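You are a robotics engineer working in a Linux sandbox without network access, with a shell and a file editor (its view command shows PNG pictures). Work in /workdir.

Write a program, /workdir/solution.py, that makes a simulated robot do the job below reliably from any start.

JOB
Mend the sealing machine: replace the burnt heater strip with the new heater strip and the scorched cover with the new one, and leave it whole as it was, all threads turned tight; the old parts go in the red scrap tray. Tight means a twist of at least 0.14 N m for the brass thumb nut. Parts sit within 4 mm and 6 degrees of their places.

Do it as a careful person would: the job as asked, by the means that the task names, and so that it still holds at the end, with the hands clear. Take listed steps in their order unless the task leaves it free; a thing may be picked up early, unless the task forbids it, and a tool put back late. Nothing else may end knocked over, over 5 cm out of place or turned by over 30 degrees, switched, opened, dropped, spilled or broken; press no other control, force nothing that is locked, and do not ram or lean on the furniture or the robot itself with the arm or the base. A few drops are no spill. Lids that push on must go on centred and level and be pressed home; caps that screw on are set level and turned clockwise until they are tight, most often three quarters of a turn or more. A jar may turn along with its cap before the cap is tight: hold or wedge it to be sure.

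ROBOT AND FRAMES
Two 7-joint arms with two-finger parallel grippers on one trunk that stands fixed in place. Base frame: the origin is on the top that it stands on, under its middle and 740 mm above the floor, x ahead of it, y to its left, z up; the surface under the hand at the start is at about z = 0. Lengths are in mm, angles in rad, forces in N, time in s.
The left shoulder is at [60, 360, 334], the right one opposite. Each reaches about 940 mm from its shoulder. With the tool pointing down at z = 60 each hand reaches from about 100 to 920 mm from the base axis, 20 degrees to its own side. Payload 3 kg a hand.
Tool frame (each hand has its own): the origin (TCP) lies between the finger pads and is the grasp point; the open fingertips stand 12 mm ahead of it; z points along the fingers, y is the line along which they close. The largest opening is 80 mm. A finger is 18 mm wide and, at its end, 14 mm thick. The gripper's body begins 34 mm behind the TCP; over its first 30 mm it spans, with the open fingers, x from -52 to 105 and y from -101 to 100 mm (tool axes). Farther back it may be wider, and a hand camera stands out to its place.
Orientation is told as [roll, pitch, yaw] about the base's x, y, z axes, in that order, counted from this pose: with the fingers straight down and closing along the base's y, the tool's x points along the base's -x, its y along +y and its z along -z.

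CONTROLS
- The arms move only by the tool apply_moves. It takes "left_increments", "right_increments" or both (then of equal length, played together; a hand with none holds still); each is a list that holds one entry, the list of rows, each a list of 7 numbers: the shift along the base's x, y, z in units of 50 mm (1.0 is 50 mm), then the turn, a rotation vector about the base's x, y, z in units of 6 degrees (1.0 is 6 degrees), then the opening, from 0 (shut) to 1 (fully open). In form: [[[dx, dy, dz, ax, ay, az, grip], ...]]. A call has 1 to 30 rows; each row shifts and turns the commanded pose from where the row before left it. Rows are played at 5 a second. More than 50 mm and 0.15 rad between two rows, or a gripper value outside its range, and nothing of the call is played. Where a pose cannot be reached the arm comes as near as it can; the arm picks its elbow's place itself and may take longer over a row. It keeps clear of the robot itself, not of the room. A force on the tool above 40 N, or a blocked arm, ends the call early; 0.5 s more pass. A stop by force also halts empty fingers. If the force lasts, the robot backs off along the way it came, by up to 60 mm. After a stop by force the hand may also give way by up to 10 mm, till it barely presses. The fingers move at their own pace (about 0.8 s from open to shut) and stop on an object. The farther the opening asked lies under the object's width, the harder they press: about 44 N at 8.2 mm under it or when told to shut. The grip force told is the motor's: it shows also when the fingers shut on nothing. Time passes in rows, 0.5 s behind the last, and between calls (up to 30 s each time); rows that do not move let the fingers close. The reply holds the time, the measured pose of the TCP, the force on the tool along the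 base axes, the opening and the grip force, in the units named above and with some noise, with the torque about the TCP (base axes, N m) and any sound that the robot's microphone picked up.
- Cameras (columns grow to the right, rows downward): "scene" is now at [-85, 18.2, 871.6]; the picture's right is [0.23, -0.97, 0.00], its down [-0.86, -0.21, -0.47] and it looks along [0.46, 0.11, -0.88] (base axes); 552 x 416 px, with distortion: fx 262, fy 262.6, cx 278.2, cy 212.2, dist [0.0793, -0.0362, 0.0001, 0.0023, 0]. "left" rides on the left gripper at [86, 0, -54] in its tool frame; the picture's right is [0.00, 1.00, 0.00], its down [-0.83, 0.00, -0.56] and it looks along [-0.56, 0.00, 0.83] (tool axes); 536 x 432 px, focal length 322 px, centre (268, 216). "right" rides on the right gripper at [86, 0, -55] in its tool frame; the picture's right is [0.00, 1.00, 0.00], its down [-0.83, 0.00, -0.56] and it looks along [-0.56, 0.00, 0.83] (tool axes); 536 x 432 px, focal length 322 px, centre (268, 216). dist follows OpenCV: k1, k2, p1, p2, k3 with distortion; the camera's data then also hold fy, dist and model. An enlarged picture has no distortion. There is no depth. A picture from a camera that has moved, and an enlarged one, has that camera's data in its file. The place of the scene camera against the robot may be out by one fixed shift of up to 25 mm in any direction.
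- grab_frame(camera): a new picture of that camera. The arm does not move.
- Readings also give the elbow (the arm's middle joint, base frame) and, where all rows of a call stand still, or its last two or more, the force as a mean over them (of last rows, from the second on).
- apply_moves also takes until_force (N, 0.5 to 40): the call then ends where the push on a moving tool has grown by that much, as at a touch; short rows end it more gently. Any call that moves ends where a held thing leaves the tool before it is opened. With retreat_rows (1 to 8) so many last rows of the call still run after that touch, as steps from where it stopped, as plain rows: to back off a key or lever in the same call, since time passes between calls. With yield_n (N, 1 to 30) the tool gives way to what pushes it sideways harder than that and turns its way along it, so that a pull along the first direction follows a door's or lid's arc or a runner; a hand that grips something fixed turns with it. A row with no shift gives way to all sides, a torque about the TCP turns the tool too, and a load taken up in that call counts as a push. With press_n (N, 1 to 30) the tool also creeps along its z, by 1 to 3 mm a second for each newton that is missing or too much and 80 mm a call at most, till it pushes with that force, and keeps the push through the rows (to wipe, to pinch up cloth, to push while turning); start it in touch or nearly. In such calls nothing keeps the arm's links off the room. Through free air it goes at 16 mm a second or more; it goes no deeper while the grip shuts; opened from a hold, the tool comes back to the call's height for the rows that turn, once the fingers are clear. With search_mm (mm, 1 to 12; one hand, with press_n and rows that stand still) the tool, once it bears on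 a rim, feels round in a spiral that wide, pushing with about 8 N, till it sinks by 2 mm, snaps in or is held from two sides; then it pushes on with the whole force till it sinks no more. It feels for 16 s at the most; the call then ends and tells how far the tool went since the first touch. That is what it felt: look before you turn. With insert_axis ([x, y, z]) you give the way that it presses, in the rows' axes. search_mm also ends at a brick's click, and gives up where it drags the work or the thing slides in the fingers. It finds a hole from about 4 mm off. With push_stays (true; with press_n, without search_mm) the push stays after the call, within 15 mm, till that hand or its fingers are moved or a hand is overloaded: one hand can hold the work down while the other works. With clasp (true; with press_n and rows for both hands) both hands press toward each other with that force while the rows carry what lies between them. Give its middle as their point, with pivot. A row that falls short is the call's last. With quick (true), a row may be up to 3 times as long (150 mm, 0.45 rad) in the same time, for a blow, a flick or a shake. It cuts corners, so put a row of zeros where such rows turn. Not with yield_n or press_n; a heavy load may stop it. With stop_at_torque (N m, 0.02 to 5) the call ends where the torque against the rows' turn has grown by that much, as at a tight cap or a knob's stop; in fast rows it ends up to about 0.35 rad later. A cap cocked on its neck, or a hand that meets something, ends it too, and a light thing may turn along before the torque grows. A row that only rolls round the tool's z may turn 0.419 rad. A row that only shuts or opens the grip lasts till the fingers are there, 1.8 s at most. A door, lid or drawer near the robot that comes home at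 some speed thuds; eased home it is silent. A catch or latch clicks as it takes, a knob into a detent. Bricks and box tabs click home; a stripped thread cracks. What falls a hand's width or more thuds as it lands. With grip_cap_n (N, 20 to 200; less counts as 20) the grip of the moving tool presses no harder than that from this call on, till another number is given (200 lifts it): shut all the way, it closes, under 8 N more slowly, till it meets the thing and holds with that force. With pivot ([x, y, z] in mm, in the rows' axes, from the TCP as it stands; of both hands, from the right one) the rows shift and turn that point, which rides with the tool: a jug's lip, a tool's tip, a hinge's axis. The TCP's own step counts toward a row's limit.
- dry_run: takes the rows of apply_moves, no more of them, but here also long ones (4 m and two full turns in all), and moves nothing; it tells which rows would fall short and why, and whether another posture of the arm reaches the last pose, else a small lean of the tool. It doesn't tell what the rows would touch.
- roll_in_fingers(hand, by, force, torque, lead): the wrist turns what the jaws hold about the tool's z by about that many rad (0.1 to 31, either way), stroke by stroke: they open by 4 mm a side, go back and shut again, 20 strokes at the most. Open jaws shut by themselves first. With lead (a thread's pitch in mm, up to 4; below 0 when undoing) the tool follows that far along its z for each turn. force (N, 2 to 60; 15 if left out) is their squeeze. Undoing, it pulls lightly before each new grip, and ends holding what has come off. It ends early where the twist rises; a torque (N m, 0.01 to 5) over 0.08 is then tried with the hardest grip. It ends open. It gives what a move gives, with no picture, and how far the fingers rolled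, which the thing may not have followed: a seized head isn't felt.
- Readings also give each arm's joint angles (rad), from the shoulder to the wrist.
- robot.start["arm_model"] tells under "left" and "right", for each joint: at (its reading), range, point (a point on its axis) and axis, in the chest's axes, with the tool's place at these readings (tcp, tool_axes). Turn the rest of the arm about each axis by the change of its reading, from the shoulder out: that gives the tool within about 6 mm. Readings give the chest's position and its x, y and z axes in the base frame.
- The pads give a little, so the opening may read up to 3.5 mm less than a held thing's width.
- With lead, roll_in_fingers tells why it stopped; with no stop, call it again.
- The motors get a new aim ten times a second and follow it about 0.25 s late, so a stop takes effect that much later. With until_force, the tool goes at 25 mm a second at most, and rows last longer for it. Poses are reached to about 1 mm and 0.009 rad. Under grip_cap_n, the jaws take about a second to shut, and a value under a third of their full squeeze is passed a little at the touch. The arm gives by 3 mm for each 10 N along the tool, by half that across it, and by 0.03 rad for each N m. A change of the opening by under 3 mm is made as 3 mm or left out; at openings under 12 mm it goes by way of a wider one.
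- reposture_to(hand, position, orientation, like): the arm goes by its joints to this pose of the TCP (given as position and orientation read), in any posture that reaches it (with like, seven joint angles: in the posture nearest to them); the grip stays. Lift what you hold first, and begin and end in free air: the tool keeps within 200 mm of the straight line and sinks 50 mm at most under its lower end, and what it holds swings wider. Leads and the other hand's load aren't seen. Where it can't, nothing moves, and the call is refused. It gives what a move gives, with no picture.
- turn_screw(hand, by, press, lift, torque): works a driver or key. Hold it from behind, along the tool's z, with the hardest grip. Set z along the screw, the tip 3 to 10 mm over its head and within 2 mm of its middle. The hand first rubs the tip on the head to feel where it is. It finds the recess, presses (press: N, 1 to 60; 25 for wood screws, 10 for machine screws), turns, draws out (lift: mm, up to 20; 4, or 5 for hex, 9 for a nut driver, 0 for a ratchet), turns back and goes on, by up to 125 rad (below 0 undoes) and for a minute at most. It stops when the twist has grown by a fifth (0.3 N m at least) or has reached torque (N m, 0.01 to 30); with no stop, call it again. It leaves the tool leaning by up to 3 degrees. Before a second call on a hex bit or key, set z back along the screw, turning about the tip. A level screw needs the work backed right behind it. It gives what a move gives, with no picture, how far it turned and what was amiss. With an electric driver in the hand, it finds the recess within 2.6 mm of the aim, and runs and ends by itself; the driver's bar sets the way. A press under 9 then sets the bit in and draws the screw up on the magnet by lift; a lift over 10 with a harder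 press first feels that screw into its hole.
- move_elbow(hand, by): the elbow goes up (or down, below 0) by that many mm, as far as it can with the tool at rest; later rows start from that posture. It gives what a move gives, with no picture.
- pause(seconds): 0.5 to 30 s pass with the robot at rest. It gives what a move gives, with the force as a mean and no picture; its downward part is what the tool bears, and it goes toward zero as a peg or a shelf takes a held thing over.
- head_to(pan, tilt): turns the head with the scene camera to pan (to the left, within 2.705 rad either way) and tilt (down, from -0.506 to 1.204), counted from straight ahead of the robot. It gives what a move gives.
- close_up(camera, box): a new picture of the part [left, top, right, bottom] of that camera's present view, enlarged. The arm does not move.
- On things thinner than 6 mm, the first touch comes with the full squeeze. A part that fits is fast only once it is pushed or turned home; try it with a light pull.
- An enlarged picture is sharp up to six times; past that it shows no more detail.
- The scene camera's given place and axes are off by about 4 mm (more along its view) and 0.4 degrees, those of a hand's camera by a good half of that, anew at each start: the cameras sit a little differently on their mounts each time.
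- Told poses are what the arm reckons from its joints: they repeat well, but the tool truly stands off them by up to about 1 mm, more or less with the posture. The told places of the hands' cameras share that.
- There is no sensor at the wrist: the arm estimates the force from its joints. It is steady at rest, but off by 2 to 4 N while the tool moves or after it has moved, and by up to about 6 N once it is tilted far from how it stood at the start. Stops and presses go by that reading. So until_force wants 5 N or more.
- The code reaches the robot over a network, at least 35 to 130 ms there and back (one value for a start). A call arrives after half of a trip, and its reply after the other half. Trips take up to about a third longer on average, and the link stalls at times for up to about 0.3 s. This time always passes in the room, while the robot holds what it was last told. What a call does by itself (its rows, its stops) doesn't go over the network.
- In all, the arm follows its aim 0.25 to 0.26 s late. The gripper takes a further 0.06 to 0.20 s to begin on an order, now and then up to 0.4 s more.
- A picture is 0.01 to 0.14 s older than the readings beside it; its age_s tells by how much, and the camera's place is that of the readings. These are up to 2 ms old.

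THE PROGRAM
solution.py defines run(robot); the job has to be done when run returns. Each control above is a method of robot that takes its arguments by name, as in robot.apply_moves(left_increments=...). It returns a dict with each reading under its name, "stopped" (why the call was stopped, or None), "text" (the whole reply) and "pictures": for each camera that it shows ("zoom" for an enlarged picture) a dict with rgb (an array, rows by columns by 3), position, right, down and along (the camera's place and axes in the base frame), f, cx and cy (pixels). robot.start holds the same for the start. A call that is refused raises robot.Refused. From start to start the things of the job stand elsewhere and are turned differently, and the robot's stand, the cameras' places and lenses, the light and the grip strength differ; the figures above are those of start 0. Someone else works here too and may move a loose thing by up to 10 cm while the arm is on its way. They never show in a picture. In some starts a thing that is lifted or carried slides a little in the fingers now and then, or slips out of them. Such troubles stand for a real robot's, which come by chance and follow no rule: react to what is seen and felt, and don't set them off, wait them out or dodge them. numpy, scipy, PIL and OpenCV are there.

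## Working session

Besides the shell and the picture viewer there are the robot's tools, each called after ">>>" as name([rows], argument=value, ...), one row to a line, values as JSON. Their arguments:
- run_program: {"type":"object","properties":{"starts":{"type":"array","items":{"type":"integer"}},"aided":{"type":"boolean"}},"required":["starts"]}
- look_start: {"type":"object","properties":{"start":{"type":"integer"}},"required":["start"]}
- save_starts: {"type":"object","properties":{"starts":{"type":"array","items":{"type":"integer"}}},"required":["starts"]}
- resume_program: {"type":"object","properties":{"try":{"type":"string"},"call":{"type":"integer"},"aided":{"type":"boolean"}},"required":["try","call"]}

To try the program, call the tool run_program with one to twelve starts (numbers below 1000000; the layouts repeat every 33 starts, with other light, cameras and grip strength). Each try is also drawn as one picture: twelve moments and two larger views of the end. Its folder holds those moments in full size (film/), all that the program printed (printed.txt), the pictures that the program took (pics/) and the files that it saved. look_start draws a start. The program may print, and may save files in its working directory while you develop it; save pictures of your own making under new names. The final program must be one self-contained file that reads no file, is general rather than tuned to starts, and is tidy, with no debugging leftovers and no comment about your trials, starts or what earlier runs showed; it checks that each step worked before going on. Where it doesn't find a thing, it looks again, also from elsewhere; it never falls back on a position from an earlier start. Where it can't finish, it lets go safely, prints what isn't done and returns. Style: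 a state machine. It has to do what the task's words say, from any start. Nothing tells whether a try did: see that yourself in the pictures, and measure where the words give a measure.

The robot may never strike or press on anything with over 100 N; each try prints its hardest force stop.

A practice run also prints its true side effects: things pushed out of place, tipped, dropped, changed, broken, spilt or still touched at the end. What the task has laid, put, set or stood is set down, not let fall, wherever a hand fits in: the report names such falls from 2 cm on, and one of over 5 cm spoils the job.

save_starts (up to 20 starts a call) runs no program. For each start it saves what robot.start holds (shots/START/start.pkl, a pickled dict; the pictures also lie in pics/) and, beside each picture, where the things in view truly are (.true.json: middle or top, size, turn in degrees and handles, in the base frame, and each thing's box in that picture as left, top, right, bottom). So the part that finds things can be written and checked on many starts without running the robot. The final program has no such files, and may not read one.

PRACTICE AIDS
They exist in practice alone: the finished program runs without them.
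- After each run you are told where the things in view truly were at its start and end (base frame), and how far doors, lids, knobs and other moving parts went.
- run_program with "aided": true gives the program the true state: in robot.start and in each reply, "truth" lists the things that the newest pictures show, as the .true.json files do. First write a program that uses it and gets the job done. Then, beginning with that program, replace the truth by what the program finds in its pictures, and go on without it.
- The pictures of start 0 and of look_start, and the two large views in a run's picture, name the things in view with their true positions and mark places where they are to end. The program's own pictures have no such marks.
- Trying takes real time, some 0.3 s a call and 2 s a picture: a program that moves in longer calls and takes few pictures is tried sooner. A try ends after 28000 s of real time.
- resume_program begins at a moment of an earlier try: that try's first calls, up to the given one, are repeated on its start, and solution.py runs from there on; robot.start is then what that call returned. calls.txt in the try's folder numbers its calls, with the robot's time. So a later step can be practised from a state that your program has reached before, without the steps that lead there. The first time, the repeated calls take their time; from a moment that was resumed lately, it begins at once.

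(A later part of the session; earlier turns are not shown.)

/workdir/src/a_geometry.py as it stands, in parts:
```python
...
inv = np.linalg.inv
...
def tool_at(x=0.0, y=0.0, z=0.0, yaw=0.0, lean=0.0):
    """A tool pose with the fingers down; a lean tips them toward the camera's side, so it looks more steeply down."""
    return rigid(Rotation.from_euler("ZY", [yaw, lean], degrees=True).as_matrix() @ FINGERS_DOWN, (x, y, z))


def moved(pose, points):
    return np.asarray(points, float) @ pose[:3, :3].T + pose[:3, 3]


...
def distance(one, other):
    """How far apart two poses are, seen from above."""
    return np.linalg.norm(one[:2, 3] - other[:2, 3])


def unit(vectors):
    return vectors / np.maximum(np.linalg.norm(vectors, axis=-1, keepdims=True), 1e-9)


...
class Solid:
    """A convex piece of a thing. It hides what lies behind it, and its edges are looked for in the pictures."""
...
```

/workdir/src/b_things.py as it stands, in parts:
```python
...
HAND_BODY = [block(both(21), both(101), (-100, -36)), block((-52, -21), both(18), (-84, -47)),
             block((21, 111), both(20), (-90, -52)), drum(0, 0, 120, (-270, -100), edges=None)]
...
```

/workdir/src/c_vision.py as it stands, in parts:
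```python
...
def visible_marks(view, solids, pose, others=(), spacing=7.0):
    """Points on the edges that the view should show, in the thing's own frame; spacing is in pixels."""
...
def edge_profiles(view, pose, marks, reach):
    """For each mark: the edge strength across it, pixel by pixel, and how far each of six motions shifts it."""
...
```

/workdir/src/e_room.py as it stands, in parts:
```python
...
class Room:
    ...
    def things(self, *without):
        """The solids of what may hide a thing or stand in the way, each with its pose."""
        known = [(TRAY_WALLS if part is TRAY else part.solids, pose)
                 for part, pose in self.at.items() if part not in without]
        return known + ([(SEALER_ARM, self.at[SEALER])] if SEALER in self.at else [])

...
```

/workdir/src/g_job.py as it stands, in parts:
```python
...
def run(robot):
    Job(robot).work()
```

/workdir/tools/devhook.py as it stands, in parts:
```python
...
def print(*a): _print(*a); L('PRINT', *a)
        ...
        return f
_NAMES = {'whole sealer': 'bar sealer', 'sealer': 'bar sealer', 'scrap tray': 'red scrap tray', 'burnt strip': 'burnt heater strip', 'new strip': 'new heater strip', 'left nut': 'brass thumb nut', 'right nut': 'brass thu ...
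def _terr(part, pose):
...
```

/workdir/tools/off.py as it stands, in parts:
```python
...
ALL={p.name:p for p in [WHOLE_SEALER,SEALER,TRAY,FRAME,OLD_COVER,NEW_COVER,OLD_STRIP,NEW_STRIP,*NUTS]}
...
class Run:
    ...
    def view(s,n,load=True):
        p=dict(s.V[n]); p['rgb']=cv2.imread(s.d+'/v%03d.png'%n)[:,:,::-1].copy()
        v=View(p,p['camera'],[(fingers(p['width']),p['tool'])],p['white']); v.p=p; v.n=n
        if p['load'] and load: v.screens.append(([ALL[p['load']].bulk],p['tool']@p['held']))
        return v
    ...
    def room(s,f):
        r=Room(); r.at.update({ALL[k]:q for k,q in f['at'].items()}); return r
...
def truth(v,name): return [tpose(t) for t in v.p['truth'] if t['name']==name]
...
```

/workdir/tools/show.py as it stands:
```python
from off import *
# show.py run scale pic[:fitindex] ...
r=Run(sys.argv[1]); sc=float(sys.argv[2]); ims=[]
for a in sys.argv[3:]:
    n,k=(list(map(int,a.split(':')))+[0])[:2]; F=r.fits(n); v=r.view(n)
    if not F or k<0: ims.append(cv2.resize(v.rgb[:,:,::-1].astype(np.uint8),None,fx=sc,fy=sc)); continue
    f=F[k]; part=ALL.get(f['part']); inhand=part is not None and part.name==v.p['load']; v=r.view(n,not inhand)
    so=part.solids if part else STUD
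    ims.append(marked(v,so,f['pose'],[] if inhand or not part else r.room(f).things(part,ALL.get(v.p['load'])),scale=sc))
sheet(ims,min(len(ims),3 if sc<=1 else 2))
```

View /workdir/runs/025_start0/film.png

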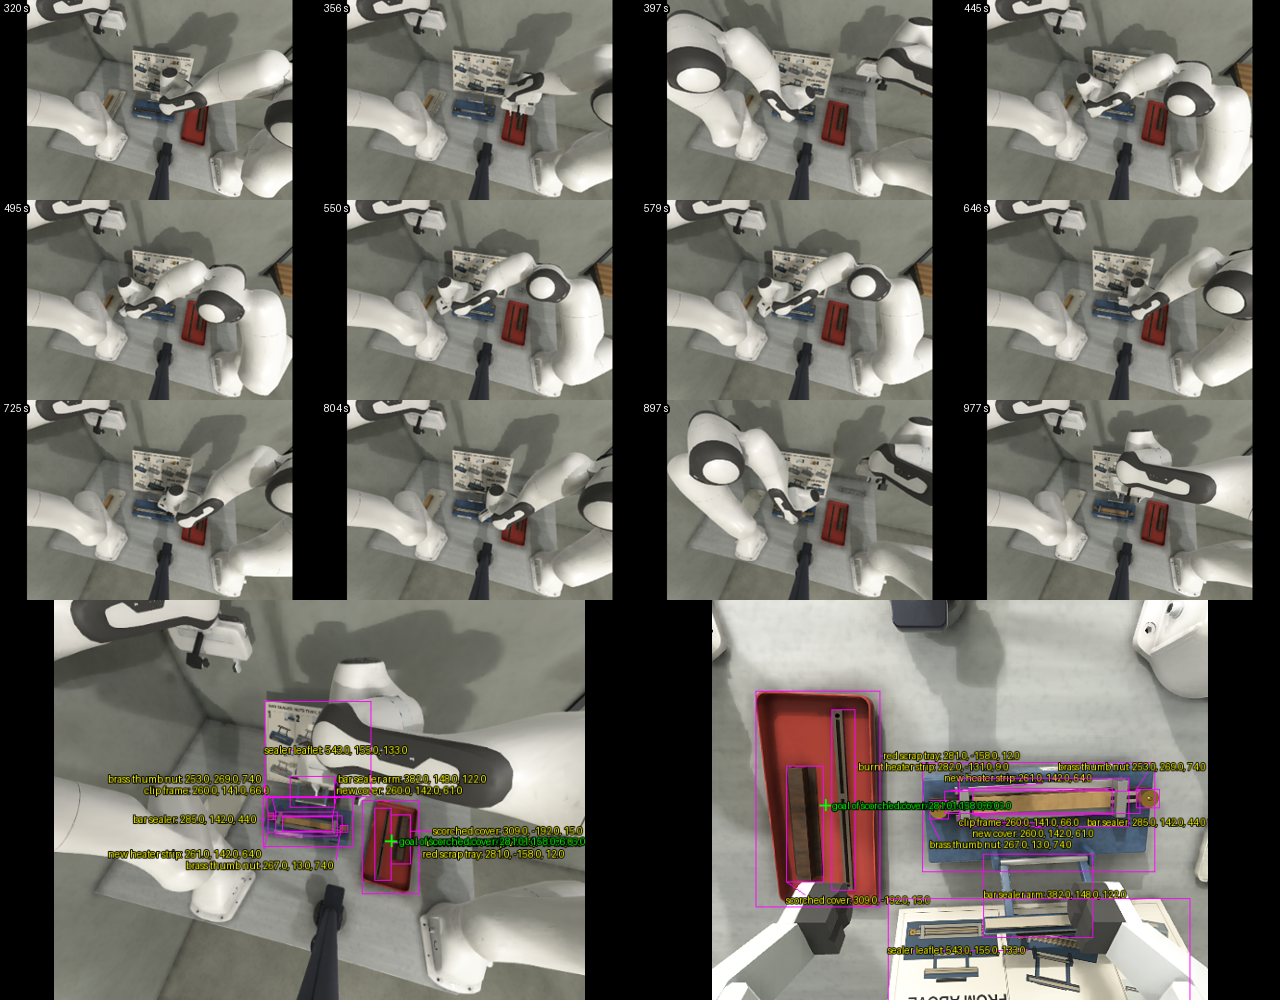

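```bash
cd /workdir; f=runs/025_start0/log.txt; sed -n '/#536 /,/#541 /p' $f | grep "^  #\|dry" | cut -c1-260; echo; sed -n '/STATE frame_home/,/END/p' $f | grep "^  #" | cut -c1-230; echo;  sed -n '/STATE right_nut_tight/,/STATE new_cover/p' $f | grep "^  #\|twist" | grep -v pause | awk '{ $1=$1; print }' | sed 's/ F \[[^]]*\]//; s/ q \[.*//' | cut -c1-100 | tail -42; cd tools; python3 show.py '025*' 1.2 13 16 21 23
```

```text
  #536 913.2 R apply n3 [569.3, -276.2, 46.9] [90.  -0.3  0.1] F [-2.1, -1.0, -0.1] Tz 0.14 w 63.7 q [ 0.1  0.  -1.4]   
  #538 914.9 R apply n3 [569.3, -275.5, 99.9] [90.  -0.3  0.2] F [-3.1, -0.7, -0.8] Tz 0.17 w 63.7 q [ 0.1  0.1 -1.4]   
  #540 918.3 R apply n18 [584.7, -265.3, 188.2] [28.9 20.  -0. ] F [0.6, -1.9, 0.6] Tz 0.11 w 63.7 q [ 0.3 -0.1 -0.3]  stopped in row 14 (right hand): the arm was blocked (hand on something outside); the comma 
  #542 921.8 R apply n14 [569.8, -274.7, 98.2] [89.7  0.2 -0.1] F [-0.9, -0.7, 0.2] Tz 0.29 w 63.7 q [ 0.1  0.1 -1.4]   
  #544 923.3 R apply n3 [569.9, -274.5, 44.8] [89.6  0.3 -0.1] F [-1.5, 0.3, -0.3] Tz 0.34 w 63.7 q [ 0.1  0.1 -1.3]   
  #546 924.8 R apply n4 [569.6, -274.5, 45.1] [89.6  0.3 -0.1] F [-0.7, 0.9, -1.4] Tz 0.27 w 63.7 q [ 0.1  0.1 -1.3]   
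  #547 926.2 R apply n4 [569.9, -275.8, 45.0] [89.6 -0.2  0. ] F [-1.0, -0.5, -1.4] Tz 0.33 w 63.7 q [ 0.1  0.1 -1.4]   
  #548 929.5 R apply n14 [569.9, -275.6, 13.1] [89.6 -0.2  0. ] F [-1.3, 0.7, -0.2] Tz 0.24 w 63.7 q [ 0.1  0.1 -1.3] {'until_force': 8}  
  #550 931.6 R apply n2 [569.8, -275.6, 13.1] [89.7 -0.2  0. ] F [-0.9, 0.5, 0.2] Tz 0.26 w 45.4 q [ 0.1  0.1 -1.3]   
  #551 935.6 R apply n17 [569.7, -276.0, 36.9] [89.6 -0.2 -0. ] F [-1.2, 1.2, -0.9] Tz 0.08 w 45.4 q [ 0.1  0.1 -1.3] {'until_force': 12.0}  
  #552 936.5 R apply n2 [569.5, -276.1, 47.0] [89.6 -0.2 -0. ] F [-0.5, -0.4, -0.2] Tz 0.07 w 45.4 q [ 0.1  0.1 -1.4]   
  #554 944.0 R apply n27 [235.8, 124.2, 101.1] [92.7 -0.2 -0.1] F [-2.2, -0.9, -2.1] Tz 0.33 w 45.4 q [ 0.6  0.6 -0.1]   
  #556 945.6 R apply n4 [261.2, 125.4, 86.3] [93.2 -0.1 -0.1] F [-0.1, -1.2, -0.9] Tz 0.22 w 45.4 q [ 0.6  0.5 -0.1]   
  #557 946.9 R apply n4 [260.2, 125.3, 86.8] [93.2 -0.1  0.3] F [-2.4, 0.0, -2.0] Tz 0.29 w 45.4 q [ 0.6  0.5 -0.1]   
  #558 948.3 R apply n4 [260.3, 125.4, 87.0] [93.2 -0.2 -0.2] F [-2.0, -1.5, -0.8] Tz 0.29 w 45.4 q [ 0.6  0.5 -0.1]   
  #559 955.3 R apply n30 [261.1, 125.9, 68.4] [93.3 -0.2  0. ] F [0.2, 0.0, 0.8] Tz 0.23 w 45.4 q [ 0.6  0.5 -0.1] {'until_force': 6.0} stopped in row 30 (right hand): the force on the tool changed by as much as was asked; the 
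  #560 956.4 R apply n2 [261.0, 125.9, 68.3] [93.3 -0.2  0. ] F [0.0, 0.1, 0.1] Tz 0.24 w 64.4 q [ 0.6  0.5 -0.1]   
  #561 957.6 R apply n3 [260.7, 125.3, 88.4] [93.2 -0.2  0. ] F [-0.9, 0.0, -0.6] Tz 0.12 w 64.4 q [ 0.6  0.5 -0.1]   
  #562 958.7 R apply n3 [260.3, 125.0, 153.3] [93.2 -0.2  0. ] F [-1.0, -0.9, -0.5] Tz -0.03 w 64.4 q [ 0.5  0.7 -0.2]   
  #564 960.0 R apply n3 [259.0, 140.2, 98.3] [93.3 -0.2  0. ] F [-0.5, -2.1, 0.8] Tz 0.22 w 29.5 q [ 0.6  0.6 -0.1]   
  #565 961.4 R apply n4 [259.2, 140.4, 84.0] [93.2 -0.2  0. ] F [-1.0, -1.0, -0.5] Tz 0.2 w 29.5 q [ 0.6  0.5 -0.1]   
  #566 962.7 R apply n4 [259.2, 140.5, 83.4] [93.2 -0.2  0. ] F [-1.1, -0.5, -1.0] Tz 0.22 w 29.5 q [ 0.6  0.5 -0.1]   
  #567 964.1 R apply n4 [260.3, 140.9, 84.5] [93.3  0.3 -0.1] F [-1.9, -0.1, 0.1] Tz 0.28 w 29.5 q [ 0.6  0.5 -0.1]   
  #568 967.6 R apply n21 [260.3, 141.2, 75.7] [93.2  0.3 -0.1] F [-1.7, 1.2, 1.3] Tz 0.32 w 29.5 q [ 0.6  0.5 -0.1] {'until_force': 6.0} stopped in row 15 (right hand): the force on the tool changed by as much as was asked; the 
  #569 970.5 R apply n12 [260.4, 141.1, 74.3] [93.3  0.1  0. ] F [-5.8, -9.4, 27.5] Tz 0.35 w 29.5 q [ 0.6  0.5 -0.1] {'press_n': 28}  {'heard': 'snap'}
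  #570 972.5 R apply n7 [259.8, 140.2, 123.8] [93.3  0.1  0. ] F [0.2, 0.4, -0.5] Tz 0.04 w 29.5 q [ 0.6  0.6 -0.2]   
  #572 976.8 R apply n18 [229.6, 39.3, 344.7] [ 0. 20.  0.] F [-0.3, -1.6, 1.5] Tz 0.02 w 79.9 q [0.5 0.5 0.8]   

  #564 960.0 R apply n3 [259.0, 140.2, 98.3] [93.3 -0.2  0. ] F [-0.5, -2.1, 0.8] Tz 0.22 w 29.5 q [ 0.6  0.6 -0.1]   
  #565 961.4 R apply n4 [259.2, 140.4, 84.0] [93.2 -0.2  0. ] F [-1.0, -1.0, -0.5] Tz 0.2 w 29.5 q [ 0.6  0.5 -0.1]   
  #566 962.7 R apply n4 [259.2, 140.5, 83.4] [93.2 -0.2  0. ] F [-1.1, -0.5, -1.0] Tz 0.22 w 29.5 q [ 0.6  0.5 -0.1]   
  #567 964.1 R apply n4 [260.3, 140.9, 84.5] [93.3  0.3 -0.1] F [-1.9, -0.1, 0.1] Tz 0.28 w 29.5 q [ 0.6  0.5 -0.1]   
  #568 967.6 R apply n21 [260.3, 141.2, 75.7] [93.2  0.3 -0.1] F [-1.7, 1.2, 1.3] Tz 0.32 w 29.5 q [ 0.6  0.5 -0.1] {'until_force': 6.0} stopped in row 15 (right hand): the force on the tool changed by as much as was asked; the 
  #569 970.5 R apply n12 [260.4, 141.1, 74.3] [93.3  0.1  0. ] F [-5.8, -9.4, 27.5] Tz 0.35 w 29.5 q [ 0.6  0.5 -0.1] {'press_n': 28}  {'heard': 'snap'}
  #570 972.5 R apply n7 [259.8, 140.2, 123.8] [93.3  0.1  0. ] F [0.2, 0.4, -0.5] Tz 0.04 w 29.5 q [ 0.6  0.6 -0.2]   
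  #572 976.8 R apply n18 [229.6, 39.3, 344.7] [ 0. 20.  0.] F [-0.3, -1.6, 1.5] Tz 0.02 w 79.9 q [0.5 0.5 0.8]   

#428 771.8 R apply n2 [267.1, 12.7, 82.0] [89.3 -0.1 0.1] Tz -0.08 w 19.8
#429 772.8 R apply n2 [267.1, 12.8, 82.0] [85.9 -0.1 0.1] Tz 0.23 w 19.8
#430 773.7 R apply n2 [267.1, 12.9, 82.0] [82.2 -0.1 0.1] Tz 0.41 w 19.8
< twist -> 0.3 [0.0s]
#434 777.8 R apply n2 [267.0, 12.9, 82.0] [78.4 0. 0.3] Tz 0.64 w 19.8
< twist -> 0.37 [0.0s]
#438 781.9 R apply n2 [267.0, 13.0, 81.9] [74.4 0.1 0.1] Tz 0.48 w 19.8
< twist -> 0.35 [0.0s]
#442 786.0 R apply n2 [266.9, 12.9, 81.9] [70.3 0.1 0.1] Tz 0.5 w 19.8
< twist -> 0.34 [0.0s]
#446 790.1 R apply n2 [267.0, 13.1, 81.9] [66.2 0.1 0. ] Tz 0.56 w 20.2
< twist -> 0.35 [0.0s]
#450 794.2 R apply n2 [266.9, 13.1, 81.9] [62.3 0.1 0. ] Tz 0.6 w 20.5
< twist -> 0.45 [0.0s]
#454 798.3 R apply n2 [266.9, 13.1, 81.9] [58.2 0.1 0. ] Tz 0.54 w 20.9
< twist -> 0.36 [0.0s]
#458 802.5 R apply n2 [266.9, 13.2, 81.8] [53.9 0.1 -0. ] Tz 0.4 w 20.9
#459 803.4 R apply n2 [266.9, 13.2, 81.8] [49.9 0.1 0. ] Tz 0.45 w 20.9
< twist -> 0.3 [0.0s]
#463 807.5 R apply n2 [266.9, 13.2, 81.8] [45.6 0.1 0. ] Tz 0.39 w 20.9
#464 808.5 R apply n2 [266.8, 13.2, 81.8] [41.7 0.1 0.1] Tz 0.37 w 20.9
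#465 809.4 R apply n2 [266.8, 13.2, 81.8] [37.5 0.1 0.1] Tz 0.12 w 20.5
#466 810.4 R apply n2 [266.8, 13.2, 81.7] [33.5 0.1 0. ] Tz 0.04 w 20.2
#467 811.5 R apply n2 [266.8, 13.2, 81.7] [33.5 0.1 0. ] Tz 0.12 w 29.2
#468 813.5 R apply n7 [266.7, 12.8, 82.8] [73.6 -0.2 0.2] Tz 0.14 w 29.2
< bears_twist -> False [0.1s]
#469 814.9 R apply n4 [266.8, 12.7, 82.6] [164. -0. 0.5] Tz 0.07 w 29.2
#470 820.0 R apply n20 [267.2, 12.9, 82.6] [163.7 -0.3 0.3] Tz 0.03 w 29.2
#471 821.4 R apply n4 [267.1, 12.6, 82.4] [73.1 -0.2 0.3] Tz 0.21 w 29.2
#472 822.4 R apply n2 [267.0, 13.1, 82.6] [113.9 -0.1 0.2] Tz 0.07 w 29.2
< twist -> 0.09 [0.0s]
#476 826.7 R apply n2 [267.0, 13.0, 82.5] [113.8 -0.2 0.2] Tz 0.28 w 19.8
#477 827.6 R apply n2 [266.9, 13.3, 82.5] [110.3 -0.2 0.1] Tz 0.54 w 20.2
< twist -> 0.39 [0.0s]
#481 831.7 R apply n2 [266.9, 13.2, 82.5] [106.1 -0.2 0.2] Tz 0.48 w 20.5
< twist -> 0.36 [0.0s]
#485 835.8 R apply n2 [266.7, 13.4, 82.2] [102.1 -0.2 0.2] Tz 0.52 w 20.9
< twist -> 0.33 [0.0s]
#489 840.1 R apply n2 [266.8, 12.3, 82.4] [101.6 -0.2 0.2] Tz 0.2 w 28.8
#490 841.7 R apply n5 [266.8, 12.3, 82.4] [73.7 -0.1 0.3] Tz 0.07 w 28.8
< bears_twist -> True [0.0s]
#491 843.1 R apply n4 [266.9, 12.8, 112.3] [73.8 -0.1 0.3] Tz -0.01 w 28.8
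```

View /workdir/pics/m.png

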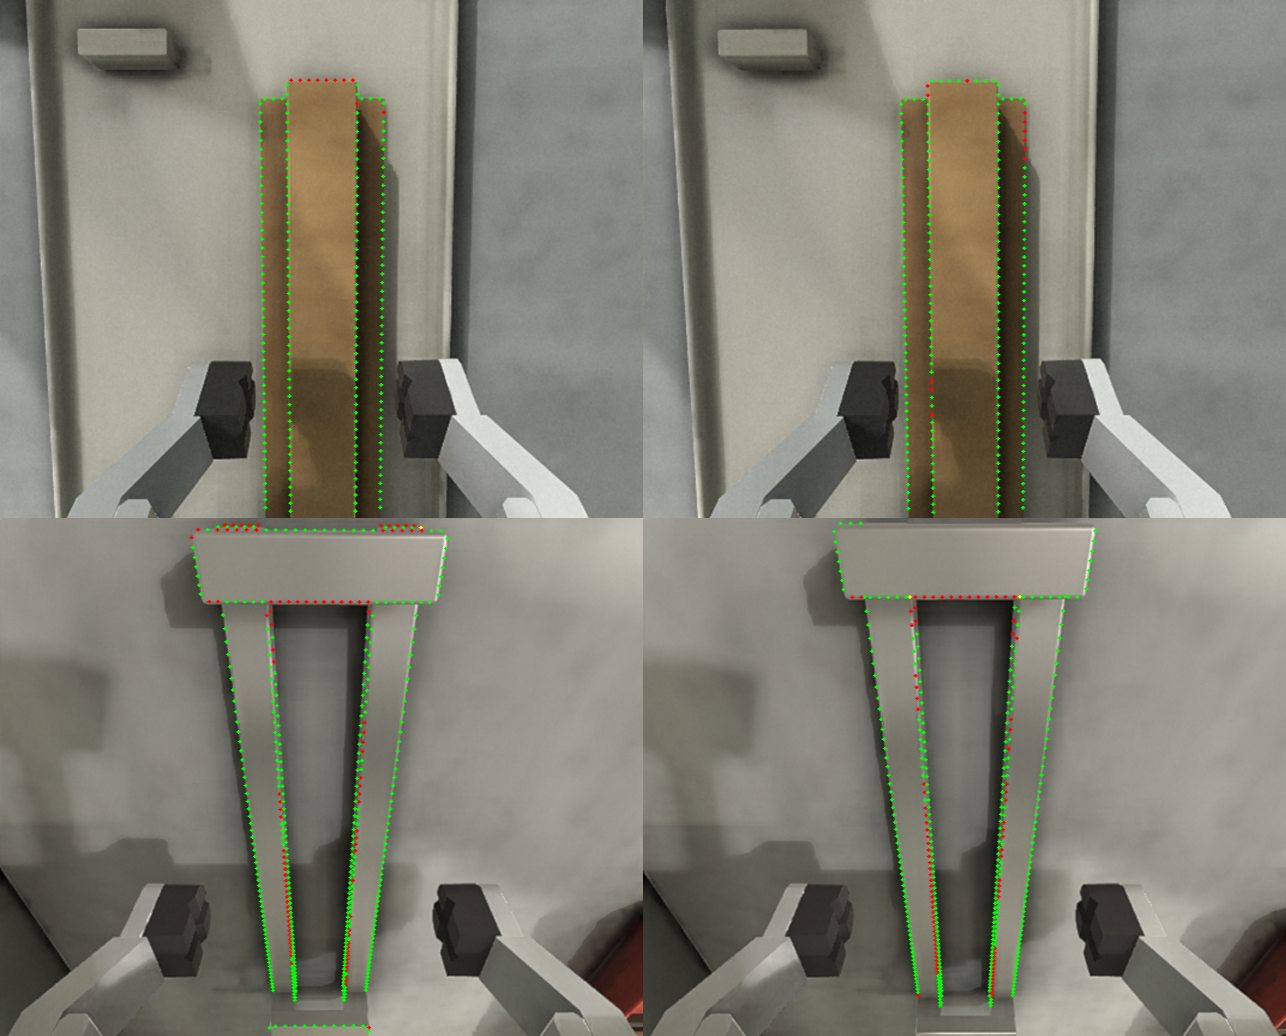

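```bash
cd /workdir/tools; cat > /tmp/w.py <<'E'
from off import *
P=tool_at(584.7,-265.3,188.2,28.9,20)
for s in HAND_BODY: print(moved(P,s.corners).max(0).round())
P=tool_at(570,-275,13,90,0)
for s in HAND_BODY: print(moved(P,s.corners).max(0).round())
E
PYTHONPATH=$PYTHONPATH:. python3 /tmp/w.py; ls ../shots | tr '\n' ' '; ls ../runs/025_start0/film; sed -n 1,40p layouts.py; sed -n 1,30p ortho.py; sed -n 1,40p tab.py
```

```text
[ 681. -151.  289.]
[ 661. -212.  260.]
[ 604. -242.  311.]
[ 723. -161.  463.]
[ 671. -254.  113.]
[ 588. -223.   97.]
[ 590. -296.  103.]
[ 630. -215.  283.]
0 1 10 11 12 13 14 15 16 17 18 19 2 20 21 22 23 24 25 26 27 28 29 3 30 31 32 4 5 6 7 8 9 00_320s.png
01_356s.png
02_397s.png
03_445s.png
04_495s.png
05_550s.png
06_579s.png
07_646s.png
08_725s.png
09_804s.png
10_897s.png
11_977s.png
from dv import *
import glob
def layout(s):
    T={}
    for f in sorted(glob.glob(f'/workdir/shots/{s}/pics/*true.json')):
        t=json.load(open(f)); t=t if isinstance(t,list) else t['things']
        for x in t: T.setdefault(x['name'],x)
    return T
def tpose(t):
    if t['name']=='bar sealer': return flat(*t['centre'][:2],0,t['yaw']+180)@flat(0,25)
    if t['name']=='red scrap tray': return flat(*t['top'][:2],0,wrap(t['yaw']+90,180))
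    return flat(*t['centre'][:2],t['foot_top_z'][0],wrap(t['yaw']+(90 if 'tray' in t['name'] else 0),180))
import numpy as np,cv2,pickle,sys
def proj(p,P):
    d=P-p['position']; z=d@p['along']; x=d@p['right']/z; y=d@p['down']/z
    if 'dist' in p:
        k1,k2,p1,p2,k3=p['dist']; r2=x*x+y*y; k=1+k1*r2+k2*r2*r2+k3*r2**3
        x,y=x*k+2*p1*x*y+p2*(r2+2*x*x),y*k+p1*(r2+2*y*y)+2*p2*x*y
    return p['cx']+p['f']*x,p['cy']+p.get('fy',p['f'])*y
ims=[]
for s in map(int,sys.argv[1:]):
    p=pickle.load(open(f'/workdir/shots/{s}/start.pkl','rb'))['pictures']['scene']
    X,Y=np.meshgrid(np.arange(850,-250,-4.),np.arange(850,-650,-4.),indexing='ij')
    u,v=proj(p,np.stack([X,Y,0*X],-1)); im=cv2.remap(p['rgb'][:,:,::-1].copy(),u.astype('f4'),v.astype('f4'),1)
    for x in range(-200,801,200):
        for y in range(-600,801,200): cv2.circle(im,((850-y)//4,(850-x)//4),2,(0,255,0) if (x,y)!=(0,0) else (0,0,255),-1)
    cv2.putText(im,str(s),(4,14),0,0.5,(0,255,255),1); ims.append(im)
cv2.imwrite('/workdir/pics/m.png',np.vstack([np.hstack(ims[i:i+4]) for i in range(0,len(ims),4)]))
import json,pickle,glob
for s in range(33):
    try: t=json.load(open(f'shots/{s}/pics/000_scene.true.json'))['things']
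    except Exception as e: continue
    st=pickle.load(open(f'shots/{s}/start.pkl','rb'))
    out=[]
    for x in t:
        n=x['name']
        if n in('bar sealer','new heater strip','new cover','red scrap tray','sealer leaflet','spares tray'):
            c=x.get('centre',x.get('top'))
            out.append(f"{n.split()[-1][:4]}{[int(v) for v in c]}@{x['yaw']:.0f}")
    print(s,' '.join(out),'L',st['left_position'],'R',st['right_position'], len(t))
```

```bash
cd /workdir/tools; python3 ortho.py 0 1 3 5 9 13 18 24 && cd .. && python3 tools/tab.py | cut -c1-150
```

```text
0 seal[286, 144, 44]@-87 stri[255, 448, 21]@-3 cove[258, 510, 15]@-3 tray[281, -158, 6]@-92 leaf[543, 155, 133]@-87 tray[256, 484, 9]@-93 L [386.7, 56
1 seal[286, 125, 44]@-90 stri[331, 453, 21]@5 cove[325, 515, 15]@5 tray[294, -122, 6]@-90 leaf[572, 156, 133]@-90 tray[327, 489, 9]@-85 tray[294, -122
2 seal[289, 152, 44]@-85 stri[307, 454, 21]@-6 cove[314, 516, 15]@-6 tray[255, -157, 6]@-100 leaf[560, 158, 133]@-90 tray[311, 490, 9]@-96 tray[255, -
3 seal[236, 151, 44]@-87 stri[295, 435, 21]@-6 cove[302, 496, 15]@-6 tray[372, -163, 6]@-95 leaf[519, 156, 133]@-90 tray[299, 471, 9]@-96 L [372.2, 46
4 seal[274, 157, 44]@-90 stri[331, 432, 21]@3 cove[328, 494, 15]@3 tray[264, -164, 6]@-85 leaf[544, 161, 133]@-90 tray[329, 468, 9]@-87 L [467.4, 483.
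5 seal[228, 122, 44]@-93 stri[281, 413, 21]@0 cove[282, 475, 15]@0 tray[225, -146, 6]@-92 leaf[500, 152, 133]@-90 tray[282, 449, 9]@-90 L [444.8, 533.
6 seal[285, 133, 44]@-94 stri[289, 458, 21]@14 cove[273, 518, 15]@14 tray[283, -155, 6]@-80 leaf[582, 176, 133]@-90 tray[280, 493, 9]@-76 L [451.0, 49
7 seal[272, 152, 44]@-91 stri[361, 442, 21]@-6 cove[367, 504, 15]@-6 tray[246, -129, 6]@-82 leaf[552, 154, 133]@-89 tray[364, 478, 9]@-96 L [463.8, 49
8 seal[284, 113, 44]@-94 stri[288, 461, 21]@12 cove[275, 522, 15]@12 tray[253, -160, 6]@-101 tray[280, 496, 9]@-78 leaf[578, 159, 133]@-89 L [382.2, 4
9 seal[270, 158, 44]@-90 stri[265, 436, 21]@-3 cove[269, 498, 15]@-3 tray[239, -97, 6]@-86 leaf[571, 151, 133]@-91 tray[267, 472, 9]@-93 tray[239, -97
10 seal[270, 158, 44]@-90 stri[322, 457, 21]@3 cove[319, 519, 15]@3 tray[266, -155, 6]@-90 leaf[520, 155, 133]@-93 tray[320, 493, 9]@-87 L [355.3, 535
11 seal[287, 121, 44]@-90 stri[279, 439, 21]@-8 cove[288, 501, 15]@-8 tray[294, -156, 6]@-85 leaf[538, 159, 133]@-91 tray[284, 475, 9]@-98 L [467.9, 4
12 seal[270, 158, 44]@-90 stri[307, 433, 21]@5 cove[301, 495, 15]@5 tray[273, -139, 6]@-77 leaf[558, 150, 133]@-89 tray[303, 469, 9]@-85 L [354.4, 490
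13 seal[290, 135, 44]@-94 stri[266, 462, 21]@-17 cove[284, 522, 15]@-17 tray[239, -157, 6]@-99 leaf[526, 155, 133]@-92 tray[277, 497, 9]@-107 L [353.4
14 seal[274, 140, 44]@-91 stri[326, 426, 21]@0 cove[268, 482, 15]@-176 tray[248, -145, 6]@-102 leaf[547, 156, 133]@-93 tray[326, 462, 9]@-90 L [375.1,
15 seal[280, 153, 44]@-92 stri[314, 451, 21]@-4 cove[319, 513, 15]@-4 tray[254, -141, 6]@-94 leaf[543, 157, 133]@-87 tray[317, 487, 9]@-94 L [396.7, 5
16 seal[273, 151, 44]@-90 stri[348, 444, 21]@7 cove[340, 506, 15]@7 tray[257, -137, 6]@-105 leaf[545, 156, 133]@-90 tray[343, 480, 9]@-83 tray[257, -1
17 seal[283, 143, 44]@-91 stri[356, 440, 21]@-8 cove[365, 501, 15]@-8 tray[216, -147, 6]@-76 leaf[576, 157, 133]@-89 tray[361, 476, 9]@-98 L [457.1, 4
18 seal[282, 97, 44]@-88 stri[318, 410, 21]@3 cove[314, 472, 15]@3 tray[247, -181, 6]@-82 leaf[562, 105, 133]@-86 tray[316, 446, 9]@-87 L [486.9, 462.
19 seal[270, 158, 44]@-90 stri[283, 470, 21]@4 cove[320, 519, 15]@-172 tray[284, -161, 6]@-92 leaf[560, 158, 133]@-90 tray[280, 506, 9]@-86 tray[284, 
20 seal[273, 109, 44]@-90 stri[261, 474, 21]@12 cove[258, 521, 15]@11 tray[326, -162, 6]@-88 leaf[521, 154, 133]@-94 tray[254, 509, 9]@-78 tray[326, -
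21 seal[279, 145, 44]@-91 stri[353, 468, 21]@13 cove[303, 516, 15]@-169 tray[240, -163, 6]@-74 leaf[539, 160, 133]@-88 tray[345, 504, 9]@-77 L [419.5,
22 seal[287, 156, 44]@-91 stri[306, 438, 21]@-7 cove[313, 499, 15]@-7 tray[256, -141, 6]@-108 leaf[560, 158, 133]@-90 tray[310, 474, 9]@-97 L [426.8, 
23 seal[284, 67, 44]@-90 stri[271, 401, 21]@-6 cove[277, 462, 15]@-6 tray[315, -217, 6]@-87 leaf[557, 110, 133]@-89 tray[275, 437, 9]@-96 L [474.6, 47
24 seal[225, 91, 44]@-90 stri[309, 404, 21]@-2 cove[312, 466, 15]@-2 tray[289, -214, 6]@-90 leaf[455, 102, 133]@-92 tray[311, 440, 9]@-92 tray[289, -2
25 seal[289, 113, 44]@-93 stri[293, 455, 21]@-13 cove[307, 515, 15]@-13 tray[255, -164, 6]@-94 leaf[526, 156, 133]@-94 tray[301, 490, 9]@-103 tray[255
26 seal[286, 122, 44]@-91 stri[290, 450, 21]@-10 cove[301, 511, 15]@-10 tray[238, -159, 6]@-90 leaf[560, 158, 133]@-90 tray[296, 485, 9]@-100 L [334.2
27 seal[283, 139, 44]@-92 stri[337, 457, 21]@-5 cove[343, 518, 15]@-5 tray[297, -166, 6]@-93 leaf[560, 158, 133]@-90 tray[340, 493, 9]@-95 tray[297, -
28 seal[284, 156, 44]@-92 stri[322, 450, 21]@-5 cove[328, 512, 15]@-5 tray[373, -160, 6]@-93 leaf[535, 157, 133]@-86 tray[325, 486, 9]@-95 L [378.4, 5
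29 seal[270, 158, 44]@-90 stri[344, 442, 21]@8 cove[337, 518, 15]@-175 tray[230, -130, 6]@-78 leaf[560, 158, 133]@-90 tray[339, 478, 9]@-82 L [412.4, 
30 seal[229, 156, 44]@-89 stri[272, 458, 21]@5 cove[267, 520, 15]@5 tray[203, -136, 6]@-95 leaf[487, 155, 133]@-92 tray[269, 494, 9]@-85 L [418.3, 534
31 seal[289, 54, 44]@-87 stri[345, 359, 21]@-3 cove[348, 421, 15]@-3 tray[320, -263, 6]@-84 leaf[560, 58, 133]@-90 tray[347, 395, 9]@-93 L [546.5, 409
32 seal[220, 58, 44]@-90 cove[282, 422, 15]@2 tray[299, -262, 6]@-85 leaf[529, 58, 133]@-89 tray[283, 396, 9]@-88 L [519.3, 411.5, 286.5] R [485.0, -2
```

View /workdir/pics/m.png

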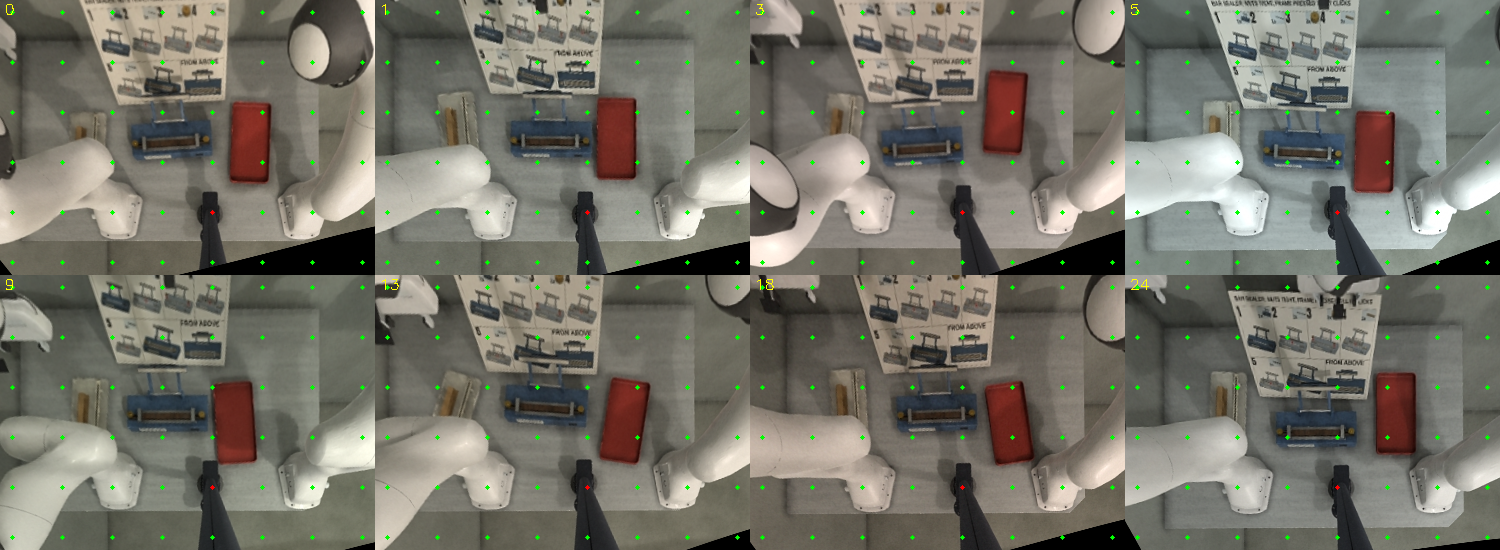

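```bash
cd /workdir
cat > tools/edges.py <<'E'
from off import *
# edges.py part run... : mean offset (mm, outward) of each model edge in the near views
part=ALL[sys.argv[1]]; acc={}
for rn in sys.argv[2:]:
  for d in glob.glob('/workdir/runs/'+rn):
    r=Run(d.split('/')[-1]); done=set()
    for f in r.F:
        if f['part']!=part.name or f['support']<0.4 or f['pics'][0] in done or f['pics'][0]<0: continue
        v=r.view(f['pics'][0],False); T=truth(v,{'burnt strip':'burnt heater strip','new strip':'new heater strip','sealer':'bar sealer'}.get(part.name,part.name if 'nut' not in part.name else 'brass thumb nut'))
        if T and min(distance(t,f['pose']) for t in T)>2: continue
        done.add(f['pics'][0]); pose=f['pose']; eye=moved(inv(pose),v.camera[:3,3])
        if np.linalg.norm(eye)>230: continue
        others=r.room(f).things(part,ALL.get(v.p['load'])) if v.p['load']!=part.name else []
        for so in part.solids:
            for e in so.edges:
                m=visible_marks(v,[Solid([],[e],False)],pose,[(part.solids,pose),*others])
                if len(m.points)<2: continue
                st,sh=edge_profiles(v,pose,m,8); k=np.argmax(st*np.exp(-.5*((np.arange(17)-8)/4)**2),1); ok=(k>0)&(k<16)&(st.max(1)>.03)
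                if ok.sum()<2: continue
                i=np.arange(len(k))[ok]; k=k[ok]; a,b,c=st[i,k-1],st[i,k],st[i,k+1]; o=k-8+.5*(c-a)/np.maximum(2*b-a-c,1e-6)
                out=(e.face+e.other_face)*(1,1,0); per=sh[ok,:3]@unit(out); 
                if abs(np.median(per))<.3: continue
                key=(tuple(np.abs((e.start+e.end)/2).round(1)),'xyz'[np.argmax(np.abs(e.end-e.start))],'near' if (eye-e.start)@out>0 else 'far')
                acc.setdefault(key,[]).append((np.median(o/per),np.median(b),ok.mean()))
for k in sorted(acc):
    a=np.array(acc[k])
    if len(a)>1: print([float(x) for x in k[0]],k[1],k[2],'n',len(a),'off %.2f +-%.2f strength %.2f'%(np.median(a[:,0]),np.std(a[:,0]),np.median(a[:,1])))
E
cd tools; for p in "clip frame" "new cover" "scorched cover" "new strip" "burnt strip"; do echo $p; python3 edges.py "$p" '023*' '024*' '025*'; done
```

```text
clip frame
[0.0, 12.4, 0.0] x near n 22 off 0.21 +-0.52 strength 0.38
[0.0, 12.4, 8.0] x near n 24 off 0.84 +-0.53 strength 0.34
[0.0, 23.0, 8.0] x far n 24 off 0.04 +-0.06 strength 0.33
[90.0, 0.0, 24.0] y far n 12 off 0.03 +-0.15 strength 0.36
[90.0, 0.0, 24.0] y near n 6 off 0.08 +-0.49 strength 0.24
[96.0, 23.0, 24.0] x far n 32 off 0.01 +-0.15 strength 0.34
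[102.0, 0.0, 24.0] y far n 5 off 0.22 +-0.92 strength 0.05
[102.0, 0.0, 24.0] y near n 10 off 0.01 +-0.13 strength 0.19
[102.0, 12.4, 4.0] z far n 6 off 0.08 +-0.61 strength 0.15
[102.0, 17.7, 0.0] y near n 15 off -0.02 +-0.26 strength 0.19
[102.0, 17.7, 8.0] y near n 16 off 0.33 +-0.37 strength 0.23
[102.0, 23.0, 4.0] z far n 7 off -0.01 +-0.35 strength 0.14
new cover
[0.0, 10.5, 18.0] x far n 14 off 0.04 +-0.04 strength 0.34
[0.0, 21.0, 2.0] x far n 14 off 0.02 +-0.09 strength 0.16
[86.0, 0.0, 2.0] y far n 10 off 0.07 +-0.13 strength 0.19
[86.0, 0.0, 18.0] y far n 10 off -0.35 +-0.21 strength 0.13
scorched cover
[0.0, 10.5, 18.0] x far n 12 off 0.02 +-0.06 strength 0.23
[0.0, 21.0, 2.0] x far n 12 off -0.03 +-0.03 strength 0.17
[86.0, 0.0, 2.0] y far n 8 off 0.08 +-0.05 strength 0.12
[86.0, 0.0, 18.0] y far n 8 off -0.12 +-0.09 strength 0.11
new strip
[0.0, 2.5, 5.0] x far n 9 off -0.01 +-0.02 strength 0.44
[0.0, 7.0, 5.0] x far n 10 off 0.03 +-0.09 strength 0.42
[123.0, 0.0, 5.0] y far n 3 off 0.12 +-0.11 strength 0.20
burnt strip
[0.0, 2.5, 5.0] x far n 22 off -0.01 +-0.05 strength 0.36
[0.0, 7.0, 5.0] x far n 22 off 0.02 +-0.04 strength 0.14
[123.0, 0.0, 5.0] y far n 8 off 0.02 +-0.02 strength 0.34
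[136.0, 0.0, 5.0] y far n 9 off -0.01 +-0.31 strength 0.45
```

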